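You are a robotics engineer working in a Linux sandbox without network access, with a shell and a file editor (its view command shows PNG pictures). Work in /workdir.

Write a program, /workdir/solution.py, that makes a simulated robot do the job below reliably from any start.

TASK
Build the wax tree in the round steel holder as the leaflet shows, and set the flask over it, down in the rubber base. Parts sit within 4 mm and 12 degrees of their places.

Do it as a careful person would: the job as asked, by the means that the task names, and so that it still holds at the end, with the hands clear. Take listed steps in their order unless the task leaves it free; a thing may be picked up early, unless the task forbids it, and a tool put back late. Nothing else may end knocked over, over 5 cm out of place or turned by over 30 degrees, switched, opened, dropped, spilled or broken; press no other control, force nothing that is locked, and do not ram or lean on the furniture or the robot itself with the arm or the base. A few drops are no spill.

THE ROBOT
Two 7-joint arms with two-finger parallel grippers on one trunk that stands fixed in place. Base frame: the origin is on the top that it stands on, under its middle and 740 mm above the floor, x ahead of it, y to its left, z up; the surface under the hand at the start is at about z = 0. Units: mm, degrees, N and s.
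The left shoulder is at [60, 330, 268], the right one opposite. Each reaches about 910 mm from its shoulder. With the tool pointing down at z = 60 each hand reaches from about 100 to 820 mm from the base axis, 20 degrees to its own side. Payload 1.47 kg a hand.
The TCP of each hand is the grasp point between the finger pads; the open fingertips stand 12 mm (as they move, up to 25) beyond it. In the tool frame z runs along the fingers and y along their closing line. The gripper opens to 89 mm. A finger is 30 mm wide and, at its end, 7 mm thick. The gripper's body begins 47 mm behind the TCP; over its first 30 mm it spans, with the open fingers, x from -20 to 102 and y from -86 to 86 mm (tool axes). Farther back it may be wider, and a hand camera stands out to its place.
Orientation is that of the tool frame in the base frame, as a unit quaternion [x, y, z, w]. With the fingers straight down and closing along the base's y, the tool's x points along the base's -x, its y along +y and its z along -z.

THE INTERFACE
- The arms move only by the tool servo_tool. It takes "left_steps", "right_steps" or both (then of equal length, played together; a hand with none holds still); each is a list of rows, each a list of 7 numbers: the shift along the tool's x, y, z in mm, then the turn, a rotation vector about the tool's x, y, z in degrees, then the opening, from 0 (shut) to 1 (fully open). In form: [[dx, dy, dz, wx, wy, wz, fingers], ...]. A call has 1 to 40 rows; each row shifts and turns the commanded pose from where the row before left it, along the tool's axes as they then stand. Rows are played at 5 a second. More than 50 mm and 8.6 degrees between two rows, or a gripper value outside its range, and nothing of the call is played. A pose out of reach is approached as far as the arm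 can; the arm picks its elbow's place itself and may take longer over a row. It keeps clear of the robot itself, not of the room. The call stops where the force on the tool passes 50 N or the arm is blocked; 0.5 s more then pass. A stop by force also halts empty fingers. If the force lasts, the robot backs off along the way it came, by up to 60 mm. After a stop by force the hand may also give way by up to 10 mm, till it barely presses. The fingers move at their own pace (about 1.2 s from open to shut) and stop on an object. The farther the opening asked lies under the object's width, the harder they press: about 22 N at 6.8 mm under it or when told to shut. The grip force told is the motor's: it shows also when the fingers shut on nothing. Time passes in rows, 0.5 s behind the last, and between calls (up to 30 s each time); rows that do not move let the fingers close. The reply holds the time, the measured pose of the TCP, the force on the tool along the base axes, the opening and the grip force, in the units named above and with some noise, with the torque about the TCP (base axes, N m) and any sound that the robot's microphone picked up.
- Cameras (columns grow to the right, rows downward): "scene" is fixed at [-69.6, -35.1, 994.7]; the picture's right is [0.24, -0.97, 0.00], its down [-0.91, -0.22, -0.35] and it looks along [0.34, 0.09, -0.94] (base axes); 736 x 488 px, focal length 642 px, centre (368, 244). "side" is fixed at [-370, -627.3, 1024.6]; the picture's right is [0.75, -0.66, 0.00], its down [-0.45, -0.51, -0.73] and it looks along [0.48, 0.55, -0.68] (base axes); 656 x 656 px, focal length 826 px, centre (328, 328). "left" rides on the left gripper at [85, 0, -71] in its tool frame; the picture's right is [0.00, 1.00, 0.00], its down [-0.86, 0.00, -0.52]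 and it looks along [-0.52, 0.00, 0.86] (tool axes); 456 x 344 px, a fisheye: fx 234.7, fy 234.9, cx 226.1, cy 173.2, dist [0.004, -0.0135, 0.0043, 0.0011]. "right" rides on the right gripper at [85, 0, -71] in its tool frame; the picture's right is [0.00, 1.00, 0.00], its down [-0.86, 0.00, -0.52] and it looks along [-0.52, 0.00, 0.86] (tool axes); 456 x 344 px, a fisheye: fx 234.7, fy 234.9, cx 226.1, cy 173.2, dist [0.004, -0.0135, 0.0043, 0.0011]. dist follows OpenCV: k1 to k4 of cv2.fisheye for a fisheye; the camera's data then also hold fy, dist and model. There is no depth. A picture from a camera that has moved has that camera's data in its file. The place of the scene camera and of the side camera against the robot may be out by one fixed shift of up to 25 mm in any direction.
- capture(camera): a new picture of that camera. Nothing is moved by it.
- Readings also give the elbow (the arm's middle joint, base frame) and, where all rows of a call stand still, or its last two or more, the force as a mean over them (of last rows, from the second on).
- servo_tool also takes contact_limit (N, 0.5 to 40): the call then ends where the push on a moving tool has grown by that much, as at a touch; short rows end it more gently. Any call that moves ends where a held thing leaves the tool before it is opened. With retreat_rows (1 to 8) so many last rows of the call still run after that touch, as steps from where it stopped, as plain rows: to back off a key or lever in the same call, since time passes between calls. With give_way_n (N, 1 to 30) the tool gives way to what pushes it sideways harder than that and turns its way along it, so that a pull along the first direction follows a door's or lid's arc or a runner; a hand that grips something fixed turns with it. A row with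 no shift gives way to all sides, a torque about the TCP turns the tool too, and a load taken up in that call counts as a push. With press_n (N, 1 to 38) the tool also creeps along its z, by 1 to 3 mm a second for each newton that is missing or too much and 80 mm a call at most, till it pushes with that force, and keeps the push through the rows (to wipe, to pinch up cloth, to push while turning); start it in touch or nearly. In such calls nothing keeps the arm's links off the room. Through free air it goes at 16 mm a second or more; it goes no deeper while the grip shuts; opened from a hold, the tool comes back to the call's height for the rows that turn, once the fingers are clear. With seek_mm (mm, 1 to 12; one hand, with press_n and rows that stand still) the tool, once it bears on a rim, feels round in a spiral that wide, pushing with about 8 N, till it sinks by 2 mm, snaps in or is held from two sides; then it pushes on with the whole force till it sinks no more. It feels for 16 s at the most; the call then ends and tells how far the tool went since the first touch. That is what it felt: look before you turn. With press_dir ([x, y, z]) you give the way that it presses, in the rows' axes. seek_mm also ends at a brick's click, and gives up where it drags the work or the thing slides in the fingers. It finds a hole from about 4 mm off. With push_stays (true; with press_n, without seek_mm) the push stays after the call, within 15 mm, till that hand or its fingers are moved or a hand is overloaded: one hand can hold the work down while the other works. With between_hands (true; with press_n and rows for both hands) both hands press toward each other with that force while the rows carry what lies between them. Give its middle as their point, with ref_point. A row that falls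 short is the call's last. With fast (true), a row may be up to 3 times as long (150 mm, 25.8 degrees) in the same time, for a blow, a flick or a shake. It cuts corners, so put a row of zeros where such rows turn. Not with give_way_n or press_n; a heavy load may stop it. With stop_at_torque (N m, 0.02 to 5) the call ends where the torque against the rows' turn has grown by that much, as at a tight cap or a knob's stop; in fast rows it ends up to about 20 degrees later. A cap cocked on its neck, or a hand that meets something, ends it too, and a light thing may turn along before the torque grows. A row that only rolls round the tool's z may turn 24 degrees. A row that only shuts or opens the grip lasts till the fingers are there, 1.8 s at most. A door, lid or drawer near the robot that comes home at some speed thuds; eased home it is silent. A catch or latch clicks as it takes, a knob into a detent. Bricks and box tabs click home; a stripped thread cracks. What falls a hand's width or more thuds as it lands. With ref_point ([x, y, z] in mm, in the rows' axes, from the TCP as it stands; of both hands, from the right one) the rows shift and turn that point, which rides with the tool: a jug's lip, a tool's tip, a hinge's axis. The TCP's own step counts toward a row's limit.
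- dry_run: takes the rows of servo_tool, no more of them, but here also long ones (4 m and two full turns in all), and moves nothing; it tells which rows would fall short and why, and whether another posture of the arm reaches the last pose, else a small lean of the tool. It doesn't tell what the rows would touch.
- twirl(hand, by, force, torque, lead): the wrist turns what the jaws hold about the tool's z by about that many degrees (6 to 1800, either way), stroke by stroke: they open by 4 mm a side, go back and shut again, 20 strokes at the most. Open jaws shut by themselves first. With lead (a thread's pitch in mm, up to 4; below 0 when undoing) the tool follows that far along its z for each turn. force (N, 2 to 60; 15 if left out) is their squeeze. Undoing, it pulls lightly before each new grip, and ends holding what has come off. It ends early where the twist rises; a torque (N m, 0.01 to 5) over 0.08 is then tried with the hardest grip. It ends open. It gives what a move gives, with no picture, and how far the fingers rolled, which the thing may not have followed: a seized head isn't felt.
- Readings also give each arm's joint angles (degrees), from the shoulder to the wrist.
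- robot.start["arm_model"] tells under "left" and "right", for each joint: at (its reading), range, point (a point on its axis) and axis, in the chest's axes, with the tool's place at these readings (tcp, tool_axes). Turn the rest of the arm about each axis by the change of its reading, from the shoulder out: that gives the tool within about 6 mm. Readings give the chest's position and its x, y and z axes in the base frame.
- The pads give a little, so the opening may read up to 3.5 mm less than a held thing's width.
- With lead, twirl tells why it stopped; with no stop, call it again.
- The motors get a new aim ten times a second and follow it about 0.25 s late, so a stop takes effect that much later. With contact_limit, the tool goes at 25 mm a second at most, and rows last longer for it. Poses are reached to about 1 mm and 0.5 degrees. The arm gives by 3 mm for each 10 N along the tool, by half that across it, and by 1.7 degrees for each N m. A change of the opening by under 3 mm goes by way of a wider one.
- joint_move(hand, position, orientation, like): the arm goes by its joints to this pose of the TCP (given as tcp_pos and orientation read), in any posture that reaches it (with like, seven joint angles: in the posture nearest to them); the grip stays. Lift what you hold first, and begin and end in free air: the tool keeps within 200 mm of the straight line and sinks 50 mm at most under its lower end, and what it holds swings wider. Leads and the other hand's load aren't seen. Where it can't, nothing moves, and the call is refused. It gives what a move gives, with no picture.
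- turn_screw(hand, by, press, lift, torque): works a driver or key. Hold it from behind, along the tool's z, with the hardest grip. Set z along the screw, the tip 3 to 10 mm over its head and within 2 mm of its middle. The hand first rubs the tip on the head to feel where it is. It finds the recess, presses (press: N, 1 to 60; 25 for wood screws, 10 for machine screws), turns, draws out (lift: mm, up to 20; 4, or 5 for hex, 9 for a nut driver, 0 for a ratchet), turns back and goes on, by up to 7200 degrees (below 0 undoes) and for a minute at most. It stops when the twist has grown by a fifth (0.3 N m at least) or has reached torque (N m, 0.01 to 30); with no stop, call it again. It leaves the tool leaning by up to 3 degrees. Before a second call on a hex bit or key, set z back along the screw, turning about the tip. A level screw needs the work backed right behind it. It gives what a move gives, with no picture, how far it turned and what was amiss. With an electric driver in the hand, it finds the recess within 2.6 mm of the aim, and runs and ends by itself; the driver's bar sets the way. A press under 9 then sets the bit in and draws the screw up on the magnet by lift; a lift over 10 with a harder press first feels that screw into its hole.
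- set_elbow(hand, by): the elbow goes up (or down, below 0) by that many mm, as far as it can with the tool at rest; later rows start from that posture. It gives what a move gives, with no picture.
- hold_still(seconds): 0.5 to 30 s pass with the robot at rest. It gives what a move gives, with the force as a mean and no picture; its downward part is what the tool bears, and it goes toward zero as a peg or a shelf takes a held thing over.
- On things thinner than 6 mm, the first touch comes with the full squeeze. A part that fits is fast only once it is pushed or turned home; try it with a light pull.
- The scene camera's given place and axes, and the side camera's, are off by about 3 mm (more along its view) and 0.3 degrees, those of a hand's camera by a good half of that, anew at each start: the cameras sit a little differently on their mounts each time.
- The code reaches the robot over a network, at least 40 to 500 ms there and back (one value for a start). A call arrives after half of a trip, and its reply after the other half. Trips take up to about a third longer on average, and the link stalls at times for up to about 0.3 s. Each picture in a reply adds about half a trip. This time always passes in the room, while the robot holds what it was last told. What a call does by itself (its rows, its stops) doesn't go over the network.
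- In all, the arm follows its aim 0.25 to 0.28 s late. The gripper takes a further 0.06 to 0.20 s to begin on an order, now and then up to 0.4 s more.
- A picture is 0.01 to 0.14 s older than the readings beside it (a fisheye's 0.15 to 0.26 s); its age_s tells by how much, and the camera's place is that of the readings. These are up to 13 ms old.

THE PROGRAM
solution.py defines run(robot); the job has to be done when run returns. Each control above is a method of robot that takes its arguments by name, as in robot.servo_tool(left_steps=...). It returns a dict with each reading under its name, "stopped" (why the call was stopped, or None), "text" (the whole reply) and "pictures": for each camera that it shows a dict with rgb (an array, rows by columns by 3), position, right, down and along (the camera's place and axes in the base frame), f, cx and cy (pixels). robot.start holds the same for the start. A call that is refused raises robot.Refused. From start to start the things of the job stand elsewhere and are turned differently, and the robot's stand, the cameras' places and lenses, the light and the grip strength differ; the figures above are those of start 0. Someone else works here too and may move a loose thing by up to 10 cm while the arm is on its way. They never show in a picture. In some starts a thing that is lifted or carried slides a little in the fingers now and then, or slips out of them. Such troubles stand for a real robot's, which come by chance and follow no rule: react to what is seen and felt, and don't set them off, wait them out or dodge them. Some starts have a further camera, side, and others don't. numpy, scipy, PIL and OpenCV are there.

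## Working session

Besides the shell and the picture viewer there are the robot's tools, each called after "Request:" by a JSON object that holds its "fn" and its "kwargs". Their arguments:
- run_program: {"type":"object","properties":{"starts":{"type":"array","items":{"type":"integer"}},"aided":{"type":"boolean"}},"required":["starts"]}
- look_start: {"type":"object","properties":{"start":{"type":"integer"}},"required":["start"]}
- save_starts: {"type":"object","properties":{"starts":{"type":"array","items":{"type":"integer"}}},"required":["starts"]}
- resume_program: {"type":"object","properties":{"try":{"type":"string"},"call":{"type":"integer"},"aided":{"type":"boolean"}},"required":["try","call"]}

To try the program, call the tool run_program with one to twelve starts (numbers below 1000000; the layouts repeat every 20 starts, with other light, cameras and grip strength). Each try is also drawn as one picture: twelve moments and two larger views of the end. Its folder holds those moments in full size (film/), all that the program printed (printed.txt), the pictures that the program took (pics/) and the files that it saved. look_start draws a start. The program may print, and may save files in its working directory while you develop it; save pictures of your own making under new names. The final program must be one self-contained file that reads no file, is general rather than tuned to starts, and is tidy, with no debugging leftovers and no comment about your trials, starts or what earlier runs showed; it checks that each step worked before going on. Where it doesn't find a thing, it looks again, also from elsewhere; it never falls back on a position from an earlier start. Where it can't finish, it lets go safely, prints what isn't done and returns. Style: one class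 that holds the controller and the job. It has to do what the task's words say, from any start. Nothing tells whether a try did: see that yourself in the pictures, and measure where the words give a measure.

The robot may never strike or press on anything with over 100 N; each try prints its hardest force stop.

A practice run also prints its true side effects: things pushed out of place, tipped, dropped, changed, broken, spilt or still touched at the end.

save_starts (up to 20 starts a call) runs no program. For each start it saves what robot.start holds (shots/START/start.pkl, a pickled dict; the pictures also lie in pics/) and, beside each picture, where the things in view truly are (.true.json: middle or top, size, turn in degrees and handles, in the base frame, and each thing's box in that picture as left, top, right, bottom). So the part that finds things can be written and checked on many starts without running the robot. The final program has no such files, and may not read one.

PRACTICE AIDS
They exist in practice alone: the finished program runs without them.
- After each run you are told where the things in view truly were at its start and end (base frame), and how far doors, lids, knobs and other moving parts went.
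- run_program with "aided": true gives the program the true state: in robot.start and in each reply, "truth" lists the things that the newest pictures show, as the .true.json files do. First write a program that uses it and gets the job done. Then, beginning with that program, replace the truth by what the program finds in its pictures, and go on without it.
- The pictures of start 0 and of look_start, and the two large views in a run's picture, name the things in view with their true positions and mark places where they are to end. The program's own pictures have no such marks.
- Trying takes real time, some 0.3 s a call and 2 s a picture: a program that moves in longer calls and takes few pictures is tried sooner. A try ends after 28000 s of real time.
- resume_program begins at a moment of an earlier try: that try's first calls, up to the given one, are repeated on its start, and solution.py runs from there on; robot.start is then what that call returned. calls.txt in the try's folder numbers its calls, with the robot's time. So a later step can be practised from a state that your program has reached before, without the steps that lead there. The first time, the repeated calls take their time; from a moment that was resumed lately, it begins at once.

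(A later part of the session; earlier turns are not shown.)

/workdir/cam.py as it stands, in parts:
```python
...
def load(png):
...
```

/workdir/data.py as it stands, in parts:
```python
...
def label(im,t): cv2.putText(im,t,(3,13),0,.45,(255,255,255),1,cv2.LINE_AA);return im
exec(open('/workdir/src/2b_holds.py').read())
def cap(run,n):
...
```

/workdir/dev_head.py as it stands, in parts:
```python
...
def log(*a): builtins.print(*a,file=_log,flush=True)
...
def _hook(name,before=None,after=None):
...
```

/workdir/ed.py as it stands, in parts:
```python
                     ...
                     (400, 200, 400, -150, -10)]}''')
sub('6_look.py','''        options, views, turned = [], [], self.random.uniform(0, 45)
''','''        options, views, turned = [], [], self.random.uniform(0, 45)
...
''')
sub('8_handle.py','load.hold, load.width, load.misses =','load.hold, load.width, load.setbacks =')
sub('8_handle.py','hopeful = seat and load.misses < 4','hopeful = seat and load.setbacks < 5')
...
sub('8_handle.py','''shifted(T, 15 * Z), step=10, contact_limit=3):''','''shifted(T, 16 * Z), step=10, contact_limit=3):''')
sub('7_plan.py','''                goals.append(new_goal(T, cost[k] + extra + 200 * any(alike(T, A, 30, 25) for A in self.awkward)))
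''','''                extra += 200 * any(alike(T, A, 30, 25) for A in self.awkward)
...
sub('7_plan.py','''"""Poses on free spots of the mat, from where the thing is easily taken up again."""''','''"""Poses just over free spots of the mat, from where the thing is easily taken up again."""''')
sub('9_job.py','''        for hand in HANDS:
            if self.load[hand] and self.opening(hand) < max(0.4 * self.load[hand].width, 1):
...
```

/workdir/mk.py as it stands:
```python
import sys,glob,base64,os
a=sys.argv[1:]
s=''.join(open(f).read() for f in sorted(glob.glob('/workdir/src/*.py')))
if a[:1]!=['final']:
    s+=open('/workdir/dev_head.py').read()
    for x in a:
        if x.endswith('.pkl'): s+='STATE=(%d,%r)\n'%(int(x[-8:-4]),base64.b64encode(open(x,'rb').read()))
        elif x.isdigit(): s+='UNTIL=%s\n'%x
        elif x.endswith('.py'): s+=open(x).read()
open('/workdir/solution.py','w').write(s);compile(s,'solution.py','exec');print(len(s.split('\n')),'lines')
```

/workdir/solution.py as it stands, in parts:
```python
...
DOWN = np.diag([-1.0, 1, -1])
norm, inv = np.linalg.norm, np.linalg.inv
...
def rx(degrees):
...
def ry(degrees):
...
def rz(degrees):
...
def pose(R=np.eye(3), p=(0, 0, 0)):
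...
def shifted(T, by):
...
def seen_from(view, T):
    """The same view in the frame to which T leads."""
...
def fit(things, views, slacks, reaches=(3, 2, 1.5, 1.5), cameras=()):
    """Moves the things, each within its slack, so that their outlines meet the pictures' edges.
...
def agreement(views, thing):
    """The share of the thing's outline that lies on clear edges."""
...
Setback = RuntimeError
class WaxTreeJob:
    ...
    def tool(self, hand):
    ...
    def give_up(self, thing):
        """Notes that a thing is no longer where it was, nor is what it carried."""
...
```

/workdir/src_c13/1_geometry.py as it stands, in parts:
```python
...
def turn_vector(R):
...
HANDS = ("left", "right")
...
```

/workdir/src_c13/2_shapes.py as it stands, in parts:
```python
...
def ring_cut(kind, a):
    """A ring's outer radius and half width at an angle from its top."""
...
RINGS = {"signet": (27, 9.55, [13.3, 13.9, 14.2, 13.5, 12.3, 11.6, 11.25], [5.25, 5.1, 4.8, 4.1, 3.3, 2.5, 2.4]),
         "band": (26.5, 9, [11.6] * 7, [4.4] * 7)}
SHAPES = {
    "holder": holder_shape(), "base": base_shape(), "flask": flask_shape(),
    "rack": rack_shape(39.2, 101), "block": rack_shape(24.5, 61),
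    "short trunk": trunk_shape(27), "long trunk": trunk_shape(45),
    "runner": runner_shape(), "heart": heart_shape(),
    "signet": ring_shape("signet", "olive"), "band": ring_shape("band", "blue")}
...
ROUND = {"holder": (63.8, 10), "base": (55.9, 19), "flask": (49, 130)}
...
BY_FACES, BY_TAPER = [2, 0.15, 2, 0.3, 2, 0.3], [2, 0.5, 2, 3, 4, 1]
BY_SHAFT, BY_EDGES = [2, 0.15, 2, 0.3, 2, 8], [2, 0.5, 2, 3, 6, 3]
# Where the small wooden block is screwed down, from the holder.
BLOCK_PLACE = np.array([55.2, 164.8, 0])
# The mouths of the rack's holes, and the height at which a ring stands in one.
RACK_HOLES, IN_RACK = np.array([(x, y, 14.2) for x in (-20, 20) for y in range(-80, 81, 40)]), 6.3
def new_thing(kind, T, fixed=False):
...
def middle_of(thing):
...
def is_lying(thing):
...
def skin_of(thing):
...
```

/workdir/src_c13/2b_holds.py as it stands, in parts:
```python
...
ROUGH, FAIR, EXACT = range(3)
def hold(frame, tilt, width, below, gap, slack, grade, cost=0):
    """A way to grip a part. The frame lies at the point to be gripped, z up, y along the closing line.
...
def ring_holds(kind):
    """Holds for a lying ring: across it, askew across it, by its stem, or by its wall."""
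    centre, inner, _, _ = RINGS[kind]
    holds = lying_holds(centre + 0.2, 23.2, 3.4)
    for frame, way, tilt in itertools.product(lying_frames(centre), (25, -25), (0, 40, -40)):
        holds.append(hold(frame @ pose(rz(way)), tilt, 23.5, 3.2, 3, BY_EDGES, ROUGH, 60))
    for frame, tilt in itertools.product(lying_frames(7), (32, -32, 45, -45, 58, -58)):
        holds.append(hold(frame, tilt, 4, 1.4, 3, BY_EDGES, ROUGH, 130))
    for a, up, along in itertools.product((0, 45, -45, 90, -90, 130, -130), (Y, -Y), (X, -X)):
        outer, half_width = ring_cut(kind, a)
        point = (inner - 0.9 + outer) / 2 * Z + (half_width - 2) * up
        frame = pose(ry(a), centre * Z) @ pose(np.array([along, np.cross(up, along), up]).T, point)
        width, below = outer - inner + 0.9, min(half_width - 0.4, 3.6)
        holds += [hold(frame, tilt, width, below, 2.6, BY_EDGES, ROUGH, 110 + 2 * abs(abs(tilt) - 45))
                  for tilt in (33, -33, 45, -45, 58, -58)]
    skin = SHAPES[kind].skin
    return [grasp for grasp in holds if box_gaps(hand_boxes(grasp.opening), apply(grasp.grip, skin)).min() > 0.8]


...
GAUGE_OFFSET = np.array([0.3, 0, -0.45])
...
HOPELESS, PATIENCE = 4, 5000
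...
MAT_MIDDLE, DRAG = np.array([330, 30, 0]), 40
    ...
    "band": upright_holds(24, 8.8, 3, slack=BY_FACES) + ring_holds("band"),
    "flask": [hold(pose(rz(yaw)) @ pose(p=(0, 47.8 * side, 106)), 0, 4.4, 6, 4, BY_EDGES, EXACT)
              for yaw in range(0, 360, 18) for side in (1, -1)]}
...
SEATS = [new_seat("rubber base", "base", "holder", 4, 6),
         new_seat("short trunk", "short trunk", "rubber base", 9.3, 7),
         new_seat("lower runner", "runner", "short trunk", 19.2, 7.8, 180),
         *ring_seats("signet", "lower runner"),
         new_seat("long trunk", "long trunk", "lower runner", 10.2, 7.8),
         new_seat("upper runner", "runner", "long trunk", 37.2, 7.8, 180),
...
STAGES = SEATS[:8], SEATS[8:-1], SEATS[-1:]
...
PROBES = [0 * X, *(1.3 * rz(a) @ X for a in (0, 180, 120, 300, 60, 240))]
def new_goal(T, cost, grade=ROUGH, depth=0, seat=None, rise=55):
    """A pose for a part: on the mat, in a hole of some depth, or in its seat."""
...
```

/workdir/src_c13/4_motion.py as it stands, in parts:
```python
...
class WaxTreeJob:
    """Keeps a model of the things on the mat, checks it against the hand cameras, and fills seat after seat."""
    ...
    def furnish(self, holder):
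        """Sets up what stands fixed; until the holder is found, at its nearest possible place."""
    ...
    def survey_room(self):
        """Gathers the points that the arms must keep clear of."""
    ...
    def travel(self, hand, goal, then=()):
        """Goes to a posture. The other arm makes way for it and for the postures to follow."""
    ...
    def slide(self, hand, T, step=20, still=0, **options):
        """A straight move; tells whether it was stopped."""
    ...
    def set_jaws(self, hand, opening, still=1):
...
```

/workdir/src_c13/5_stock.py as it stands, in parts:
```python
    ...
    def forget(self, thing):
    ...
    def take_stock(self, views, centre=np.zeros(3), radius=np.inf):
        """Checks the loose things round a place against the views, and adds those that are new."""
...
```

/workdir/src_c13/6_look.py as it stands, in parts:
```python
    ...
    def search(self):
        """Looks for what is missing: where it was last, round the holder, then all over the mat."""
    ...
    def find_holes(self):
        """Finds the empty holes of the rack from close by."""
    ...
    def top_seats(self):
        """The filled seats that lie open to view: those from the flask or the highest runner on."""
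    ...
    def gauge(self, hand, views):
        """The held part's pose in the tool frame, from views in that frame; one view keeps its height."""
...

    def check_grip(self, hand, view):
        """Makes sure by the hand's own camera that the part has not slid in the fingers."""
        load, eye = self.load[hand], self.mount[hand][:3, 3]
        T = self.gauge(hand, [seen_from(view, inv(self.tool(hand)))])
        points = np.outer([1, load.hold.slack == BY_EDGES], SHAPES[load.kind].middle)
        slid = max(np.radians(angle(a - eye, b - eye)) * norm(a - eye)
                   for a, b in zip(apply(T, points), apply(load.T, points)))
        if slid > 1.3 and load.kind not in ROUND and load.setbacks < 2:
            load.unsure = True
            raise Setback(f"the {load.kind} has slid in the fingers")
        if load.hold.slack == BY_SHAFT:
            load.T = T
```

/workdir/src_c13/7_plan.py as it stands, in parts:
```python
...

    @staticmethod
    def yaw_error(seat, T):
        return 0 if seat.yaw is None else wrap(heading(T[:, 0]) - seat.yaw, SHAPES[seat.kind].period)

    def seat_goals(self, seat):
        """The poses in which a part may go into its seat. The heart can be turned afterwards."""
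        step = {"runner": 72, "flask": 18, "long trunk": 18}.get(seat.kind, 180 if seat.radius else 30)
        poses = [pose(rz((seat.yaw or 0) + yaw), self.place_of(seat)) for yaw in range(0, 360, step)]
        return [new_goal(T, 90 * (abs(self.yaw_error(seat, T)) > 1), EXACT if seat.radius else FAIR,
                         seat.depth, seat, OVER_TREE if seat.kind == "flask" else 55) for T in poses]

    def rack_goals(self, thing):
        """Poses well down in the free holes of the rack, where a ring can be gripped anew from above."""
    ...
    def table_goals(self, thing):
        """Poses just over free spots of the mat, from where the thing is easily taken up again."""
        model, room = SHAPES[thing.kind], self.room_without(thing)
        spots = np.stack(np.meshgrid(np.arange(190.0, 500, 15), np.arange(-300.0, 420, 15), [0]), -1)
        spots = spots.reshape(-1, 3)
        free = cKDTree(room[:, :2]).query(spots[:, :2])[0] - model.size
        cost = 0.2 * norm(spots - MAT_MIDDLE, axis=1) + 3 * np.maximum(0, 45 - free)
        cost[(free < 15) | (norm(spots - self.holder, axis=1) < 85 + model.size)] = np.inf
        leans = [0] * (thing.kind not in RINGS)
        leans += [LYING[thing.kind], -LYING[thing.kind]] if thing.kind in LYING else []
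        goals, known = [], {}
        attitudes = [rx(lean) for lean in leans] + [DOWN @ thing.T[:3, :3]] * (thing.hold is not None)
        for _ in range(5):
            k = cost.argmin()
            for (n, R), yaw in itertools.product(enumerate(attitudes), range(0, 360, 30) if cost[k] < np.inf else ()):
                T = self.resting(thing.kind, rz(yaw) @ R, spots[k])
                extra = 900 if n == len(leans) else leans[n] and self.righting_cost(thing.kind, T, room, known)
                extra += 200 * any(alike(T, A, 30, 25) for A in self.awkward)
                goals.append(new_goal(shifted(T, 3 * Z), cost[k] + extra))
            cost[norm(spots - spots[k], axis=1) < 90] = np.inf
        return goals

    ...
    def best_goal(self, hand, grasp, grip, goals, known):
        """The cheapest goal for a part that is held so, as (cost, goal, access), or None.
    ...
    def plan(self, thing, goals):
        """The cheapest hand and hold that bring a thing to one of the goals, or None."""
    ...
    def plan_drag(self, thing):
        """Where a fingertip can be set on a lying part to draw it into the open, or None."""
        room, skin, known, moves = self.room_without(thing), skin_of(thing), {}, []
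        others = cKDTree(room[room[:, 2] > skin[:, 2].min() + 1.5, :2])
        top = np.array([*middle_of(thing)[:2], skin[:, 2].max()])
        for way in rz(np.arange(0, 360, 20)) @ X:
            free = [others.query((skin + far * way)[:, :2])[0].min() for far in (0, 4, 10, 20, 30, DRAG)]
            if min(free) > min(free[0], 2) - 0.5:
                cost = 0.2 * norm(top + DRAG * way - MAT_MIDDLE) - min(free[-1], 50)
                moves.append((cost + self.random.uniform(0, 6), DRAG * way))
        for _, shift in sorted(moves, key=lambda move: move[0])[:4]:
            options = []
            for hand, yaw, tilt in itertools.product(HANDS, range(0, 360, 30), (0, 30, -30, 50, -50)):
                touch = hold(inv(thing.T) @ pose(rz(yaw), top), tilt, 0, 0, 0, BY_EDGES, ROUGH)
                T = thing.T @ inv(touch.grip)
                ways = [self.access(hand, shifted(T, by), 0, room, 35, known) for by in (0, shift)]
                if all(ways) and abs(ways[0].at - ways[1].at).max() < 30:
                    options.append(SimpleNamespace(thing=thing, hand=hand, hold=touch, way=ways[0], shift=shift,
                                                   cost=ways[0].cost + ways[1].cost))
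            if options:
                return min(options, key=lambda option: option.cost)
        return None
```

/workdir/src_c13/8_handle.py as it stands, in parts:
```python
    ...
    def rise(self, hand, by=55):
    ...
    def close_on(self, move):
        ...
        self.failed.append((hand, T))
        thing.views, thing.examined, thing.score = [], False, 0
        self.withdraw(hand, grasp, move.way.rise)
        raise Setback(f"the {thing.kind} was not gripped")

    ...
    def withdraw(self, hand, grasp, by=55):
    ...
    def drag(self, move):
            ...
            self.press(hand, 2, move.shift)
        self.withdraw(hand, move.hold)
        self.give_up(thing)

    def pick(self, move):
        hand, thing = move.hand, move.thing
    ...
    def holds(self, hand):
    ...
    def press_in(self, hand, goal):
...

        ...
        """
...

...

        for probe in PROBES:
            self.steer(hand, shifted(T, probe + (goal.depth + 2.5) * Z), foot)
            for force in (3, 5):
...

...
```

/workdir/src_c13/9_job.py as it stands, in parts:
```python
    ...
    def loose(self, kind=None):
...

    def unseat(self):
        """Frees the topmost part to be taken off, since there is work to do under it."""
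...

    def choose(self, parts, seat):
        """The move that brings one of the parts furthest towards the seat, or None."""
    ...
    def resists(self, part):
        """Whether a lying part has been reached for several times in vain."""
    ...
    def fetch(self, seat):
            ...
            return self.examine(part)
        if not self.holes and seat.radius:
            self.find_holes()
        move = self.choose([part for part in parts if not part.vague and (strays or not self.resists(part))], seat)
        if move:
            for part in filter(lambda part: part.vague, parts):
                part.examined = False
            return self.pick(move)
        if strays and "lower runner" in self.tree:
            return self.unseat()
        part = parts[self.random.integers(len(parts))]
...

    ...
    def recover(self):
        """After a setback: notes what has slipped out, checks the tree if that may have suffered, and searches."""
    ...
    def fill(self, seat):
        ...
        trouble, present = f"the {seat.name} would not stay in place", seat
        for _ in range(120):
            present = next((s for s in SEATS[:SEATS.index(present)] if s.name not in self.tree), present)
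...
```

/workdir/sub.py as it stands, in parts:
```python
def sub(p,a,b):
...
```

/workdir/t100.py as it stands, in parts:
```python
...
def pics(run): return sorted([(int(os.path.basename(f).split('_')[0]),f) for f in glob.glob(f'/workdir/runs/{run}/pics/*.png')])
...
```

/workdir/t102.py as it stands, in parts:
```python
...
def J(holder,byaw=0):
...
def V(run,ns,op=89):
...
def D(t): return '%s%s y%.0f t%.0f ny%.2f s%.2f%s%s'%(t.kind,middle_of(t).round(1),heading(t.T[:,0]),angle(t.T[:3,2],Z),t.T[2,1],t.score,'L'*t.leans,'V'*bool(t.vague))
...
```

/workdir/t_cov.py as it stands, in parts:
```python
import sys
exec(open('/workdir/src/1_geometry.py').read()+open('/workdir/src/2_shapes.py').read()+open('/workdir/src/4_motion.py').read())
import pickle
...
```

```bash
cd /workdir; cat ex40.py ex41.py ex42.py | head -70; python - <<'E'
from sub import sub
sub('2_shapes.py','''BY_SHAFT, BY_EDGES = [2, 0.15, 2, 0.3, 2, 8], [2, 0.5, 2, 3, 6, 3]
''','''BY_SHAFT, BY_EDGES = [2, 0.15, 2, 0.3, 2, 8], [2, 0.5, 2, 3, 6, 3]
# The same for the flask, held by its wall.
BY_WALL = [3, 1, 3, 3, 6, 0.01]
''')
sub('2b_holds.py','0, 4.4, 6, 4, BY_EDGES, EXACT)','0, 4.4, 6, 4, BY_WALL, EXACT)')
sub('2b_holds.py','''    """Holds for a lying ring: across it, askew across it, by its stem, or by its wall."""''','''    """Holds for a lying ring: across it, askew across it, by its stem, by its wall or, on edge, by its faces."""''')
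sub('2b_holds.py','''    skin = SHAPES[kind].skin
    return [grasp''','''    for a, yaw in itertools.product((60, -60, 90, -90, 120, -120), (0, 180)):
        frame = pose(ry(a), centre * Z) @ pose(rz(yaw), 6 * Z)
        holds.append(hold(frame, 0, 2 * ring_cut(kind, max(0, abs(a) - 90))[1], 6, 3, BY_EDGES, ROUGH, 120))
    skin = SHAPES[kind].skin
    return [grasp''')
sub('6_look.py','''        load, eye = self.load[hand], self.mount[hand][:3, 3]
        T = self.gauge(hand, [seen_from(view, inv(self.tool(hand)))])
''','''        load, eye, view = self.load[hand], self.mount[hand][:3, 3], seen_from(view, inv(self.tool(hand)))
        if load.kind == "flask":
            return self.gauge_flask(load, view)
        T = self.gauge(hand, [view])
''')
sub('6_look.py','''    def check_grip(self, hand, view):''','''    @staticmethod
    def gauge_flask(load, view):
        """The flask is so large that one view tells how it has slid and sagged in the fingers."""
        trial = new_thing("flask", load.T)
        fit([trial], [view], [load.hold.slack], (12, 9, 6, 4, 3, 2, 1.5))
        if agreement([view], trial) > 0.45:
            load.T = shifted(trial.T, GAUGE_OFFSET)
        elif load.setbacks:
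            load.setbacks = HOPELESS
            raise Setback("the flask is not held as it should be")

    def check_grip(self, hand, view):''')
sub('8_handle.py','''        for probe in PROBES:
''','''        for probe in PROBES[:1] if load.kind == "flask" else PROBES:
''')
sub('8_handle.py','''        thing.views, thing.examined, thing.score = [], False, 0
''','''        self.shaken |= len(self.tree) > 2 and norm(T[:2, 3] - self.holder[:2]) < 70
        thing.views, thing.examined, thing.score = [], False, 0
''')
sub('8_handle.py','''        self.withdraw(hand, move.hold)
        self.give_up(thing)
''','''        self.withdraw(hand, move.hold)
        self.give_up(thing)
        self.search()
''')
sub('7_plan.py','''        attitudes = [rx(lean) for lean in leans] + [DOWN @ thing.T[:3, :3]] * (thing.hold is not None)
''','''        as_it_is = [DOWN @ thing.T[:3, :3]] if thing.hold else [thing.T[:3, :3]] * int(is_lying(thing))
        attitudes = [rx(lean) for lean in leans] + as_it_is
''')
sub('7_plan.py','''        for way in rz(np.arange(0, 360, 20)) @ X:
            free = [others.query((skin + far * way)[:, :2])[0].min() for far in (0, 4, 10, 20, 30, DRAG)]
            if min(free) > min(free[0], 2) - 0.5:
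                cost = 0.2 * norm(top + DRAG * way - MAT_MIDDLE) - min(free[-1], 50)
                moves.append((cost + self.random.uniform(0, 6), DRAG * way))
''','''        for way, far in itertools.product(rz(np.arange(0, 360, 20)) @ X, (DRAG, DRAG / 3)):
            free = [others.query((skin + share * far * way)[:, :2])[0].min() for share in (0, 0.1, 0.25, 0.5, 0.75, 1)]
            if min(free) > min(free[0], 2) - 0.5:
                cost = 0.2 * norm(top + far * way - MAT_MIDDLE) - min(free[-1], 50) - far
                moves.append((cost + self.random.uniform(0, 6), far * way))
''')
sub('9_job.py','''    def unseat(self):''','''    def is_shut_in(self, part):
        """Whether a part lies under a runner or a seated ring, which lifting it would upset."""
        roofs = [skin_of(t) for t in self.things
                 if t is not part and (t.kind == "runner" or (t.fixed and t.kind in RINGS))]
        roof = np.concatenate([np.zeros((0, 3)), *roofs])
        roof = roof[roof[:, 2] > max(middle_of(part)[2] + 3, 25), :2]
        return part.vague or (len(roof) > 0 and cKDTree(roof).query(skin_of(part)[:, :2])[0].min() < 2.5)

    def unseat(self):''')
sub('9_job.py','''        if not self.holes and seat.radius:
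            self.find_holes()
        move = self.choose([part for part in parts if not part.vague and (strays or not self.resists(part))], seat)
        if move:
            for part in filter(lambda part: part.vague, parts):
                part.examined = False
            return self.pick(move)
        if strays and "lower runner" in self.tree:
''','''        if any(part.kind in RINGS and not self.rack_goals(part) for part in parts):
            self.find_holes()
        move = self.choose(itertools.filterfalse(self.is_shut_in if strays else self.resists, parts), seat)
        if move:
            for part in filter(self.is_shut_in, strays):
                part.examined = False
            return self.pick(move)
        if strays and "short trunk" in self.tree:
''')
sub('9_job.py','for _ in range(120):','for _ in range(200):')
E
python mk.py final; awk 'length>120' solution.py; python t102.py
```

```text
def run(robot):
    r=robot
    def q_(): return np.array(o['left_joint angles'])
    def go(q,tag=''):
        nonlocal o
        o=r.hold_still(seconds=0.5);t=o['time_s'];a=q_()
        T=forward('left',q)[0][0]
        try:
            o=r.joint_move(hand='left',position=T[:3,3].tolist(),orientation=Rotation.from_matrix(T[:3,:3]).as_quat().tolist(),like=list(map(float,q)))
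            print(tag,'%.1fs'%(o['time_s']-t),'max %.0f norm %.0f'%(abs(q-a).max(),norm(q-a)),q_().round(),o['stopped'])
            if tag=='t': print(o['text'])
        except r.Refused as e: print(tag,'REFUSED',q,e)
    o=r.start;a=q_();print(a)
    for n in (8,4,3,2):
        print('n',n)
        for q in np.linspace(a,PARKED,n+1)[1:]: go(q,'t' if n==2 else '')
        for q in np.linspace(PARKED,a,9)[1:]: go(q,'  back')
    go(PARKED,'t')
def run(robot):
    r=robot;o=r.start
    def show(tag):
        q=np.array(o['left_joint angles']);C=forward('left',q)[1][0]
        print(tag,q.round(),'tcp',o['left_tcp_pos'],'ball y',(C[12:14,1]+70).round(),'elbow',o['left_elbow'],o['stopped'],[l for l in o['text'].split('\n') if 'lean' in l or 'elbow went' in l])
    show('start')
    for by in (10,15,25):
        o=r.set_elbow(hand='left',by=by);show(by)
    print(o['text'])
def run(robot):
    r=robot;o=r.start
    def go(q):
        nonlocal o
        q=np.array(q,float);T=forward('left',q)[0][0]
        try: o=r.joint_move(hand='left',position=T[:3,3].tolist(),orientation=Rotation.from_matrix(T[:3,:3]).as_quat().tolist(),like=list(map(float,q)))
        except r.Refused as e: return 'refused'
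        return ' '.join(l for l in o['text'].split('\n') if 'leant' in l) or o['stopped']
    j=WaxTreeJob(r);j.park('left');j.park('right')
    for q1,q3,start in ((20,10,-30),(50,10,-20),(62,32,-24),(78,26,-22),(90,0,-22),(108,4,-22),(130,-15,-22),(90,60,-24),(60,80,-24)):
        base=np.array([q1,-8,q3,125,0,75,60.]);print('==',q1,q3,go(base))
        for q2 in np.arange(start,-70,-1.5):
            e=go([q1,q2,q3,125,0,75,60])
            q=np.array(o['left_joint angles']);C=forward('left',q)[1][0]
            if e: break
        print('  asked',q2,'got',q.round(),e,'y',(C[5:14,1]+70).round(),'gap %.0f'%(483-C[5:,1]-WALL_RADIUS[5:]).min(),'prev',last);
        go(base)
last=''
2236 lines
(1060, 1064, 1067) 5.6s ['short trunk[328.6  57.1  82. ] y-3 t5 ny-0.03 s0.80L ag0.43', 'long trunk[320.5  58.4  31.5] y-2 t0 ny-0.00 s0.57 ag0.17', 'band[361.1  46.7 110.3] y37 t2 ny-0.04 s0.92L ag0.65']
    plan ('right', 30, 23.2, 188)
(1071, 1077, 1084) 3.9s ['short trunk[354.1  55.9  22.5] y1 t0 ny-0.00 s0.61 ag0.13', 'band[347.7   8.1  13.4] y-132 t90 ny1.00 s0.62 ag0.19']
    plan ('right', 40, 23.2, 177)
(1400, 1404, 1408) 3.6s ['long trunk[340.7  39.4  31.5] y1 t0 ny0.00 s0.74 ag0.19', 'band[344.    5.3  19.3] y-33 t72 ny0.02 s0.76L ag0.57']
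    plan ('left', 120, np.float64(8.8), 1105)
(1458, 1462, 1465) 2.1s ['long trunk[356.4  41.   31.5] y-0 t0 ny0.00 s0.76 ag0.20', 'band[344.8   6.1  20. ] y-26 t68 ny-0.02 s0.83L ag0.67']
    plan ('left', 120, np.float64(8.8), 1101)
(1512, 1515, 1519) 2.2s ['short trunk[338.4  32.3  22.5] y1 t0 ny-0.00 s0.84 ag0.34', 'band[344.9   5.7  20. ] y-28 t68 ny0.00 s0.85L ag0.64']
    plan ('left', 120, np.float64(8.8), 1122)
(1522, 1525, 1528) 2.1s ['short trunk[342.1  31.4  24. ] y100 t49 ny0.75 s0.90L ag0.40', 'band[345.    5.5  19.9] y-30 t67 ny0.02 s0.85L ag0.69']
    plan ('left', 120, np.float64(8.8), 1109)
(1612, 1619, 1629) 2.1s ['short trunk[353.6  24.5  14.9] y159 t90 ny1.00 s0.92 ag0.39', 'band[343.1   6.8  20.3] y-13 t69 ny-0.02 s0.85L ag0.61']
    plan None
(1721, 1731, 1738) 2.4s ['short trunk[353.3  25.6  14.9] y159 t90 ny1.00 s0.94 ag0.44', 'band[343.4   7.2  19.3] y-23 t68 ny0.05 s0.89L ag0.57']
    plan None
```

```bash
cd /workdir; diff -r src src_c13 | grep -c '^[<>]'; sed -n 1,85p src/9_job.py; ls runs | tail -3
```

```text
59
    # ------------------------------------------------------------ the job

    def loose(self, kind=None):
        return [t for t in self.things if not t.fixed and t.kind != "rack" and kind in (None, t.kind)]

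    def strays(self, seat):
        """What lies in the holder and has to go first; before the base comes, also what lies against it."""
        def is_stray(part):
            nearest = norm((skin_of(part) - self.holder)[:, :2], axis=1).min()
            return nearest < (48 if seat.kind != "base" else 72 if is_lying(part) else 62)

        return [part for part in self.loose() if part.kind not in ROUND and is_stray(part)]

    def is_shut_in(self, part):
        """Whether a part lies under a runner or a seated ring, which lifting it would upset."""
        roofs = [skin_of(t) for t in self.things
                 if t is not part and (t.kind == "runner" or (t.fixed and t.kind in RINGS))]
        roof = np.concatenate([np.zeros((0, 3)), *roofs])
        roof = roof[roof[:, 2] > max(middle_of(part)[2] + 3, 25), :2]
        return part.vague or (len(roof) > 0 and cKDTree(roof).query(skin_of(part)[:, :2])[0].min() < 2.5)

    def unseat(self):
        """Frees the topmost part to be taken off, since there is work to do under it."""
        part = self.tree.pop(self.top_seats()[-1].name)
        part.fixed, part.score = False, 1

    def choose(self, parts, seat):
        """The move that brings one of the parts furthest towards the seat, or None."""
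        parts = sorted(parts, key=lambda part: norm(middle_of(part) - self.holder))
        for sets in itertools.zip_longest(*(self.goal_sets(part, seat) for part in parts), fillvalue=[]):
            moves = []
            for part, goals in zip(parts, sets):
                if goals and not any(move.cost < 170 for move in moves):
                    moves += filter(None, [self.plan(part, goals)])
            if moves:
                return min(moves, key=lambda move: move.cost)
        return None

    def resists(self, part):
        """Whether a lying part has been reached for several times in vain."""
        return is_lying(part) and sum(norm(T[:3, 3] - middle_of(part)) < 45 for _, T in self.failed) > 2

    def fetch(self, seat):
        """Picks up a part for the seat, or one that first has to be put elsewhere."""
        strays = self.strays(seat)
        parts = strays or self.loose(seat.kind)
        if not strays and any(s.name in self.tree and not s.radius for s in SEATS[SEATS.index(seat):]):
            return self.unseat()
        if not parts:
            self.search()
            if not self.loose(seat.kind):
                self.vain_searches += 1
                raise Setback(f"no {seat.kind} is to be seen")
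            return
        for part in filter(self.is_unclear, parts):
            return self.examine(part)
        if any(part.kind in RINGS and not self.rack_goals(part) for part in parts):
            self.find_holes()
        move = self.choose(itertools.filterfalse(self.is_shut_in if strays else self.resists, parts), seat)
        if move:
            for part in filter(self.is_shut_in, strays):
                part.examined = False
            return self.pick(move)
        if strays and "short trunk" in self.tree:
            return self.unseat()
        part = parts[self.random.integers(len(parts))]
        stuck, self.failed = self.resists(part) or (is_lying(part) and not self.failed), []
        move = stuck and part.examined and self.plan_drag(part)
        if move:
            return self.drag(move)
        self.examine(part)
        raise Setback(f"there is no way to grip the {part.kind}")

    def advance(self, seat):
        """Takes the next step towards filling a seat; tells whether it is filled."""
        holding = [hand for hand in HANDS if self.load[hand]]
        if holding:
            self.deliver(holding[0], seat)
        elif seat.name not in self.tree:
            self.fetch(seat)
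        elif self.is_askew(seat):
            self.square_up(seat)
        else:
            return True
        return False
040_start514
040_start515
040_start517
```

```bash
cd /workdir; cat > t103.py <<'E'
from t102 import *
R='040_start510'
last=[n for n,_ in pics(R)][-3:]
for ns in ((1612,1619,1629),(1721,1731,1738),last):
    j=J((336,30,0));j.lost={'band':j.holder,'short trunk':j.holder};v=V(R,ns);t0=time.time()
    fit([j.tree['holder']],v,[[.01]*6],(6,4,3,2),HANDS)
    j.take_stock(v,j.holder,45)
    print(ns,[D(t)+' ag%.2f'%agreement(v,t) for t in j.loose() if t.kind!='signet'])
    for t in j.loose():
        t0=time.time();m=j.plan(t,j.table_goals(t));print('   ',t.kind,j.is_shut_in(t),'plan',m and (m.hand,m.hold.cost,m.hold.width,round(m.cost)),end=' ')
        m=j.plan_drag(t);print('drag',m and (m.hand,m.shift),'%.1fs'%(time.time()-t0))
# shut-in test on a whole tree
st=pickle.load(open(sorted(glob.glob('/workdir/runs/037_start404/state*.pkl'))[-4],'rb'))
j=J(st['holder']);vars(j).update(st);j.furnish(j.holder)
while len(j.tree)>2:
    n=j.top_seats()[-1].name;p=j.tree[n];j.unseat();t0=time.time()
    m=j.choose([p],SEATS[0]);print(n,j.is_shut_in(p),m and (m.hand,m.hold.cost,m.goal.depth,round(m.cost)),'%.1fs'%(time.time()-t0),[k for k,t in j.tree.items() if t.kind not in ROUND and not j.is_shut_in(t)][:3]);j.forget(p);j.survey_room()
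E
python t103.py
```

```text
(1612, 1619, 1629) ['short trunk[353.6  24.5  14.9] y159 t90 ny1.00 s0.92 ag0.39', 'band[343.1   6.8  20.3] y-13 t69 ny-0.02 s0.85L ag0.61']
    short trunk False plan None drag ('left', array([10.2,  8.6,  0. ])) 6.0s
    band False plan None drag ('left', array([-37.6,  13.7,   0. ])) 6.2s
(1721, 1731, 1738) ['short trunk[353.3  25.6  14.9] y159 t90 ny1.00 s0.94 ag0.44', 'band[343.4   7.2  19.3] y-23 t68 ny0.05 s0.89L ag0.57']
    short trunk False plan None drag ('left', array([10.2,  8.6,  0. ])) 6.7s
    band False plan None drag ('left', array([-37.6,  13.7,   0. ])) 6.4s
[2541, 2545, 2548] ['short trunk[354.   25.2  14.9] y160 t90 ny1.00 s0.92 ag0.42', 'band[333.4   9.9  19.5] y164 t124 ny0.03 s0.88L ag0.57']
    short trunk False plan None drag ('left', array([10.2,  8.6,  0. ])) 6.5s
    band False plan None drag ('left', array([-10.2,  -8.6,   0. ])) 6.1s
heart False ('left', 0, 0, 96) 1.2s ['band 1', 'band 2', 'band 3']
band 5 False ('right', 0, 5.2, 103) 1.0s ['band 1', 'band 2', 'band 3']
band 4 False ('right', 0, 5.2, 102) 1.0s ['band 1', 'band 2', 'band 3']
band 3 False ('right', 0, 5.2, 109) 1.0s ['band 1', 'band 2']
band 2 False ('right', 0, 5.2, 107) 1.0s ['band 1']
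band 1 False ('right', 0, 5.2, 101) 1.0s ['upper runner']
upper runner False ('right', 0, 0, 107) 0.7s []
long trunk False ('left', 0, 0, 94) 1.2s ['signet 1', 'signet 2', 'signet 3']
signet 5 False ('right', 0, 5.2, 104) 0.9s ['signet 1', 'signet 2', 'signet 3']
signet 4 False ('right', 0, 5.2, 103) 0.9s ['signet 1', 'signet 2', 'signet 3']
signet 3 False ('right', 0, 5.2, 108) 0.9s ['signet 1', 'signet 2']
signet 2 False ('right', 0, 5.2, 107) 0.9s ['signet 1']
signet 1 False ('right', 0, 5.2, 103) 0.9s ['lower runner']
lower runner False ('right', 0, 0, 110) 0.6s []
short trunk False ('left', 0, 0, 63) 2.2s []
```

```bash
cd /workdir; cat > ex45.py <<'E'

SEATS[:]=SEATS[:6]+SEATS[-1:];STAGES=(SEATS[:6],SEATS[6:])
_fill=WaxTreeJob.fill
def _f(j,seat):
    if seat.name=='signet 3' and not hasattr(j,'_dropped'):
        j._dropped=1
        for k in range(4):
            try:
                place=j.holder+rz(-72)@[20,0,58]
                goals=[new_goal(pose(rz(y)@ry(35),place),0,EXACT,rise=35) for y in range(0,360,30)]
                m=next(filter(None,(j.plan(b,goals) for b in j.loose('band'))));j.pick(m)
                _,g,w=j.best_goal(m.hand,m.hold,j.load[m.hand].T,goals,{})
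                j.travel(m.hand,w.above,[w.at]);j.slide(m.hand,g.T@inv(j.load[m.hand].T),step=10)
                j.set_jaws(m.hand,20);j.rise(m.hand,40);j.set_jaws(m.hand,0);log('FORCED drop');j.recover();break
            except Setback as e: log('FORCED failed',e);j.recover()
    _fill(j,seat)
WaxTreeJob.fill=_f
def _sl(j,r,c,m):
    if m.thing.kind=='flask': j.load[m.hand].T=shifted(j.load[m.hand].T,-7*Z);log('FORCED slide')
_hook('pick',None,_sl)
_hook('check_grip',lambda j,h,v:j.load[h].T,lambda j,r,c,h,v:j.load[h].kind=='flask' and log('FLASKGAUGE',(j.load[h].T-c)[:3,3],turn_vector(j.load[h].T[:3,:3]@c[:3,:3].T)))
E
python mk.py ex45.py
```

```text
2368 lines
```

Request:
{"fn": "run_program", "kwargs": {"starts": [608,602,615], "aided": true}}

```text
start 608: the program ran to its end; ended at 1595 s after 939 calls; force stops 0; side effects: none; picture: runs/041_start608/film.png
truly, at the start (base frame, mm): rubber sprue base middle [324.0, -208.0, 10.0], turned 78.0 degrees; short wax trunk middle [195.0, 435.0, 14.0], turned 64.0 degrees; wax runner middle [128.0, 114.0, 9.0], turned 6.0 degrees; green signet pattern middle [103.0, 204.0, 4.0], turned -153.0 degrees; green signet pattern middle [183.0, -124.0, 4.0], turned 145.0 degrees; green signet pattern middle [291.0, 377.0, 4.0], turned -109.0 degrees; green signet pattern middle [448.0, -16.0, 4.0], turned 92.0 degrees; green signet pattern middle [444.0, 299.0, 4.0], turned -96.0 degrees; long wax trunk middle [300.0, -83.0, 23.0], turned -165.0 degrees; wax runner middle [218.0, 48.0, 9.0], turned -13.0 degrees; blue band pattern middle [302.0, 315.0, 25.0], turned 0.0 degrees; blue band pattern middle [302.0, 275.0, 25.0], turned 0.0 degrees; blue band pattern middle [302.0, 235.0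, 25.0], turned 0.0 degrees; blue band pattern middle [302.0, 195.0, 25.0], turned 0.0 degrees; blue band pattern middle [302.0, 155.0, 25.0], turned 0.0 degrees; purple heart pattern middle [396.0, -73.0, 18.0], turned -126.0 degrees
truly, at the end (base frame, mm): rubber sprue base middle [338.0, 30.0, 14.0], turned 78.0 degrees; short wax trunk middle [338.0, 30.0, 26.0], turned 82.0 degrees; wax runner middle [128.0, 114.0, 9.0], turned 6.0 degrees; green signet pattern middle [103.0, 204.0, 4.0], turned -153.0 degrees; green signet pattern middle [310.0, 29.0, 55.0], turned 179.0 degrees; green signet pattern middle [361.0, 12.0, 55.0], turned -37.0 degrees; green signet pattern middle [448.0, -16.0, 4.0], turned 92.0 degrees; green signet pattern middle [360.0, 45.0, 55.0], turned -143.0 degrees; long wax trunk middle [300.0, -83.0, 23.0], turned -165.0 degrees; wax runner middle [340.0, 31.0, 41.0], turned 125.0 degrees; blue band pattern middle [232.0, -128.0, 4.0], turned 29.0 degrees; blue band pattern middle [301.0, 272.0, 25.0], turned 0.0 degrees; blue band pattern middle [301.0, 232.0, 25.0], turned 1.0 degrees; blue band pattern middle [301.0, 192.0, 25.0], turned 1.0 degrees; blue band pattern middle [302.0, 152.0, 25.0], turned 1.0 degrees; purple heart pattern middle [396.0, -73.0, 18.0], turned -126.0 degrees

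start 602: the program ran to its end; ended at 861 s after 641 calls; force stops 0; side effects: none; picture: runs/041_start602/film.png
truly, at the start (base frame, mm): rubber sprue base middle [411.0, -266.0, 10.0], turned -86.0 degrees; short wax trunk middle [152.0, 272.0, 14.0], turned 86.0 degrees; wax runner middle [171.0, -199.0, 9.0], turned 148.0 degrees; green signet pattern middle [510.0, 253.0, 4.0], turned -135.0 degrees; green signet pattern middle [413.0, 233.0, 4.0], turned 17.0 degrees; green signet pattern middle [452.0, 105.0, 4.0], turned 2.0 degrees; green signet pattern middle [273.0, -227.0, 4.0], turned 159.0 degrees; green signet pattern middle [444.0, -164.0, 4.0], turned -174.0 degrees; long wax trunk middle [240.0, -166.0, 23.0], turned -91.0 degrees; wax runner middle [205.0, -339.0, 9.0], turned -1.0 degrees; blue band pattern middle [172.0, 206.0, 25.0], turned 32.0 degrees; blue band pattern middle [194.0, 172.0, 25.0], turned 32.0 degrees; blue band pattern middle [215.0, 138.0, 25.0], turned 32.0 degrees; blue band pattern middle [236.0, 104.0, 25.0], turned 32.0 degrees; blue band pattern middle [258.0, 71.0, 25.0], turned 32.0 degrees; purple heart pattern middle [168.0, -66.0, 18.0], turned 1.0 degrees
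truly, at the end (base frame, mm): rubber sprue base middle [337.0, -71.0, 14.0], turned -84.0 degrees; short wax trunk middle [337.0, -71.0, 26.0], turned 114.0 degrees; wax runner middle [334.0, -71.0, 41.0], turned -92.0 degrees; green signet pattern middle [510.0, 253.0, 4.0], turned -135.0 degrees; green signet pattern middle [413.0, 233.0, 4.0], turned 17.0 degrees; green signet pattern middle [361.0, -87.0, 55.0], turned -37.0 degrees; green signet pattern middle [309.0, -72.0, 55.0], turned 179.0 degrees; green signet pattern middle [363.0, -56.0, 55.0], turned 41.0 degrees; long wax trunk middle [240.0, -166.0, 23.0], turned -91.0 degrees; wax runner middle [205.0, -339.0, 9.0], turned -1.0 degrees; blue band pattern middle [172.0, 206.0, 25.0], turned 33.0 degrees; blue band pattern middle [194.0, 173.0, 25.0], turned 33.0 degrees; blue band pattern middle [215.0, 139.0, 25.0], turned 33.0 degrees; blue band pattern middle [203.0, 84.0, 25.0], turned 30.0 degrees; blue band pattern middle [258.0, 71.0, 25.0], turned 32.0 degrees; purple heart pattern middle [168.0, -66.0, 18.0], turned 1.0 degrees

start 615: the program ran to its end; ended at 1125 s after 816 calls; force stops 0; side effects: none; picture: runs/041_start615/film.png
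truly, at the start (base frame, mm): rubber sprue base middle [362.0, -267.0, 10.0], turned 59.0 degrees; short wax trunk middle [261.0, -171.0, 14.0], turned -90.0 degrees; wax runner middle [195.0, -220.0, 9.0], turned 172.0 degrees; green signet pattern middle [421.0, 230.0, 4.0], turned 160.0 degrees; green signet pattern middle [426.0, 179.0, 4.0], turned -24.0 degrees; green signet pattern middle [134.0, -95.0, 4.0], turned 116.0 degrees; green signet pattern middle [343.0, -136.0, 4.0], turned 134.0 degrees; green signet pattern middle [424.0, -37.0, 4.0], turned -91.0 degrees; long wax trunk middle [331.0, 261.0, 23.0], turned 136.0 degrees; wax runner middle [128.0, 6.0, 9.0], turned -7.0 degrees; blue band pattern middle [193.0, 261.0, 25.0], turned 10.0 degrees; blue band pattern middle [200.0, 222.0, 25.0], turned 10.0 degrees; blue band pattern middle [207.0, 183.0, 25.0], turned 10.0 degrees; blue band pattern middle [215.0, 143.0, 25.0], turned 10.0 degrees; blue band pattern middle [222.0, 104.0, 25.0], turned 10.0 degrees; purple heart pattern middle [255.0, 334.0, 18.0], turned 28.0 degrees
truly, at the end (base frame, mm): rubber sprue base middle [287.0, -20.0, 14.0], turned 59.0 degrees; short wax trunk middle [286.0, -21.0, 26.0], turned -90.0 degrees; wax runner middle [195.0, -220.0, 9.0], turned 172.0 degrees; green signet pattern middle [421.0, 230.0, 4.0], turned 160.0 degrees; green signet pattern middle [310.0, -38.0, 55.0], turned -35.0 degrees; green signet pattern middle [310.0, -3.0, 55.0], turned 36.0 degrees; green signet pattern middle [257.0, -21.0, 55.0], turned -178.0 degrees; green signet pattern middle [424.0, -37.0, 4.0], turned -91.0 degrees; long wax trunk middle [331.0, 261.0, 23.0], turned 136.0 degrees; wax runner middle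 [284.0, -21.0, 41.0], turned -89.0 degrees; blue band pattern middle [192.0, 261.0, 25.0], turned 10.0 degrees; blue band pattern middle [199.0, 221.0, 25.0], turned 10.0 degrees; blue band pattern middle [206.0, 182.0, 25.0], turned 10.0 degrees; blue band pattern middle [213.0, 143.0, 25.0], turned 10.0 degrees; blue band pattern middle [160.0, 214.0, 25.0], turned 179.0 degrees; purple heart pattern middle [255.0, 334.0, 18.0], turned 28.0 degrees
```

```bash
cd /workdir; for s in 608 602 615; do echo "#### $s"; python lg.py 041_start$s "^==|SETBACK|CRASH|LEANT|END|DRAG|FORCED|UNSEAT|still missing|FLASKG|SEEK|EXAMINE|  ->|PICK.*band|LETGO" | cut -c1-190 | sed -n '/FORCED/,$p' | head -60; done
```

```text
#### 608
FORCED drop
== signet3
EXAMINE #490 band[340. -8.2 14.6] y-37 t91 s0.92L
 -> ['band[340.4 -8.4 14.3] y-36 t90 s0.91L']
UNSEAT #501 signet 2
 LETGO foot [261.9 191.3 7.1] off [ 0.3 -0.5 -1.9]
EXAMINE #551 band[340.4 -8.4 14.3] y-36 t90 s0.91L
 -> ['band[340.2 -8.6 14.6] y-37 t93 s0.89L']
UNSEAT #565 signet 1
 LETGO foot [262.3 231.6 7.2] off [ 1.3 0.5 -1.8]
EXAMINE #606 band[340.2 -8.6 14.6] y-37 t93 s0.89L
 -> ['band[340. -8.1 13.4] y-36 t90 s0.91']
UNSEAT #621 lower runner
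 LETGO foot [206.1 -30.9 0.9] off [ 1.1 -0.9 -2.5]
PICK #642 left band[340. -8.1 13.4] y-36 t90 s0.91 tilt 45 cost 28 hold 110 aside
SETBACK #647 lower runner the band has moved
EXAMINE #648 band[340. -8.6 14.2] y-36 t90 s0.90L
 -> ['band[340. -8.6 13.4] y-36 t90 s0.91']
PICK #661 left band[340. -8.6 13.4] y-36 t90 s0.91 tilt 45 cost 45 hold 110 aside
 LETGO foot [ 220.3 -112.6 4.7] off [-1.5 -0.6 -2.7]
 SEEK #707 [ 0.6 -0.6 -0.5] ["left joints allow a turn about the tool's z of: [260.0, -120.0]", 'the left tool went since the first touch: [0.9, -0.5, -0.3]']
 LETGO foot [339.9 29.9 32.5] off [ 0.7 -0.5 -0. ]
 LETGO foot [360.8 46.7 34.8] off [ 0. -0.2 -0.3]
 LETGO foot [308.2 30. 35.8] off [ 0.1 -0.9 0.7]
 LETGO foot [259.7 192.4 8.6] off [-0.8 -0. -0.4]
 LETGO foot [360.6 12.2 34.3] off [ 0.1 -0.3 -0.8]
== flask
FORCED slide
FLASKGAUGE [0.8 0.9 8. ] [ 0.1 0. -0. ]
 LETGO foot [338. 29.6 8.7] off [ 1. -0.2 -0.3]
END 1595s #932 cpu 55
#### 602
FORCED drop
== signet3
EXAMINE #430 band[358. -88.2 54.2] y180 t36 s0.91L
 -> ['band[358.4 -88.3 55.6] y177 t37 s0.88L']
PICK #442 left band[358.4 -88.3 55.6] y177 t37 s0.88L tilt 37 cost 27 hold 0 rack
 LETGO foot [202.3 83.9 6.8] off [-0.3 0.6 -2.2]
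 LETGO foot [225.4 50.1 8.7] off [-0. 0.2 -0.3]
 LETGO foot [359.6 -87.4 34.8] off [ 0.2 0.5 -0.4]
== flask
FORCED slide
FLASKGAUGE [ 0.3 -1.3 7.9] [0.8 0.1 0. ]
 SEEK #617 [ 0.2 -1.9 -0.7] ["left joints allow a turn about the tool's z of: [180.0, -180.0]", 'the left tool went since the first touch: [-1.8, 0.7, -0.7]']
 LETGO foot [337.3 -72. 8.3] off [ 0.2 -1.9 -0.7]
END 861s #637 cpu 29
#### 615
FORCED drop
== signet3
EXAMINE #425 band[296.8 -65.1 23. ] y3 t61 s0.89L
 -> ['band[295.6 -65.2 24.5] y-3 t61 s0.86L']
UNSEAT #435 signet 2
 LETGO foot [182. 96.2 7.4] off [ 0. 0.5 -1.6]
UNSEAT #470 signet 1
 LETGO foot [174.6 136.9 7.2] off [ 0. 1. -1.8]
UNSEAT #517 lower runner
 LETGO foot [ 384.9 -135.2 0.6] off [-0.1 -0.2 -2.8]
PICK #536 left band[295.6 -65.2 24.5] y-3 t61 s0.86L tilt 27 cost 32 hold 40 rack
 LETGO foot [159.6 215.2 6.7] off [-0.4 -0. -2.3]
 LETGO foot [286.1 -20.7 32.2] off [ 0.1 -0. -0.3]
 LETGO foot [310. -2.5 35.3] off [0.3 0.6 0.2]
 LETGO foot [257.1 -20.3 35. ] off [ 0.1 0.6 -0.1]
 LETGO foot [174.4 134.9 8.9] off [-0.2 0.8 -0.1]
 LETGO foot [309.5 -37.8 35.9] off [-0.3 -0.5 0.8]
== flask
FORCED slide
FLASKGAUGE [ 0. -1.9 7.9] [0.9 0.3 0. ]
 LETGO foot [287. -21. 8.5] off [-0.4 -0.5 -0.5]
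END 1125s #807 cpu 55
```

```bash
cd /workdir; python mk.py final; cp -r src src_c14; ls runs/*/log.txt | wc -l; cat runs/*/log.txt | grep -o "the [a-z ]* slipped out" | sort | uniq -c; cat runs/*/log.txt | grep "^ got w" | sed 's/.*) //; s/\[.*//' | sort | uniq -c; grep -H "runner slipped out\|flask slipped out\|base slipped out" runs/*/log.txt | cut -c1-120; python - <<'E'
import glob,re
for f in sorted(glob.glob('/workdir/runs/*/log.txt')):
    L=open(f).read().split('\n')
    for i,l in enumerate(L):
        if re.search('(runner|flask|base) slipped out',l):
            k=re.search('(runner|flask|base) slipped',l)[1]
            print(f[14:26],[x[:75] for x in L[i:i+150] if '+new' in x and k in x][:1],[x[:60] for x in L[i-6:i] if '#' in x][-1:])
E
```

```text
2236 lines
100
      7 the band slipped out
      1 the base slipped out
      1 the flask slipped out
      4 the short trunk slipped out
     26 the signet slipped out
    278 band
     71 base
     47 flask
     57 heart
     58 long trunk
    120 runner
     85 short trunk
    779 signet
runs/011_start1/log.txt:SETBACK #101 rubber base the base slipped out
runs/027_start1/log.txt:SETBACK #1115 flask the flask slipped out
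011_start1/l [' +new #113 base[ 326.2 -284.7   10. ] y-1 t0 s0.98'] ['   #101 165s servo r [ 327.3 -284.4   80.9] F [-0.7  0.2 -0.']
027_start1/l [' +new #1127 flask[312.9 353.4  65. ] y1 t0 s0.86'] ['   #1115 1855s servo l [278.2 346.1 181.1] F [0.5 0.3 0.5] w']
```

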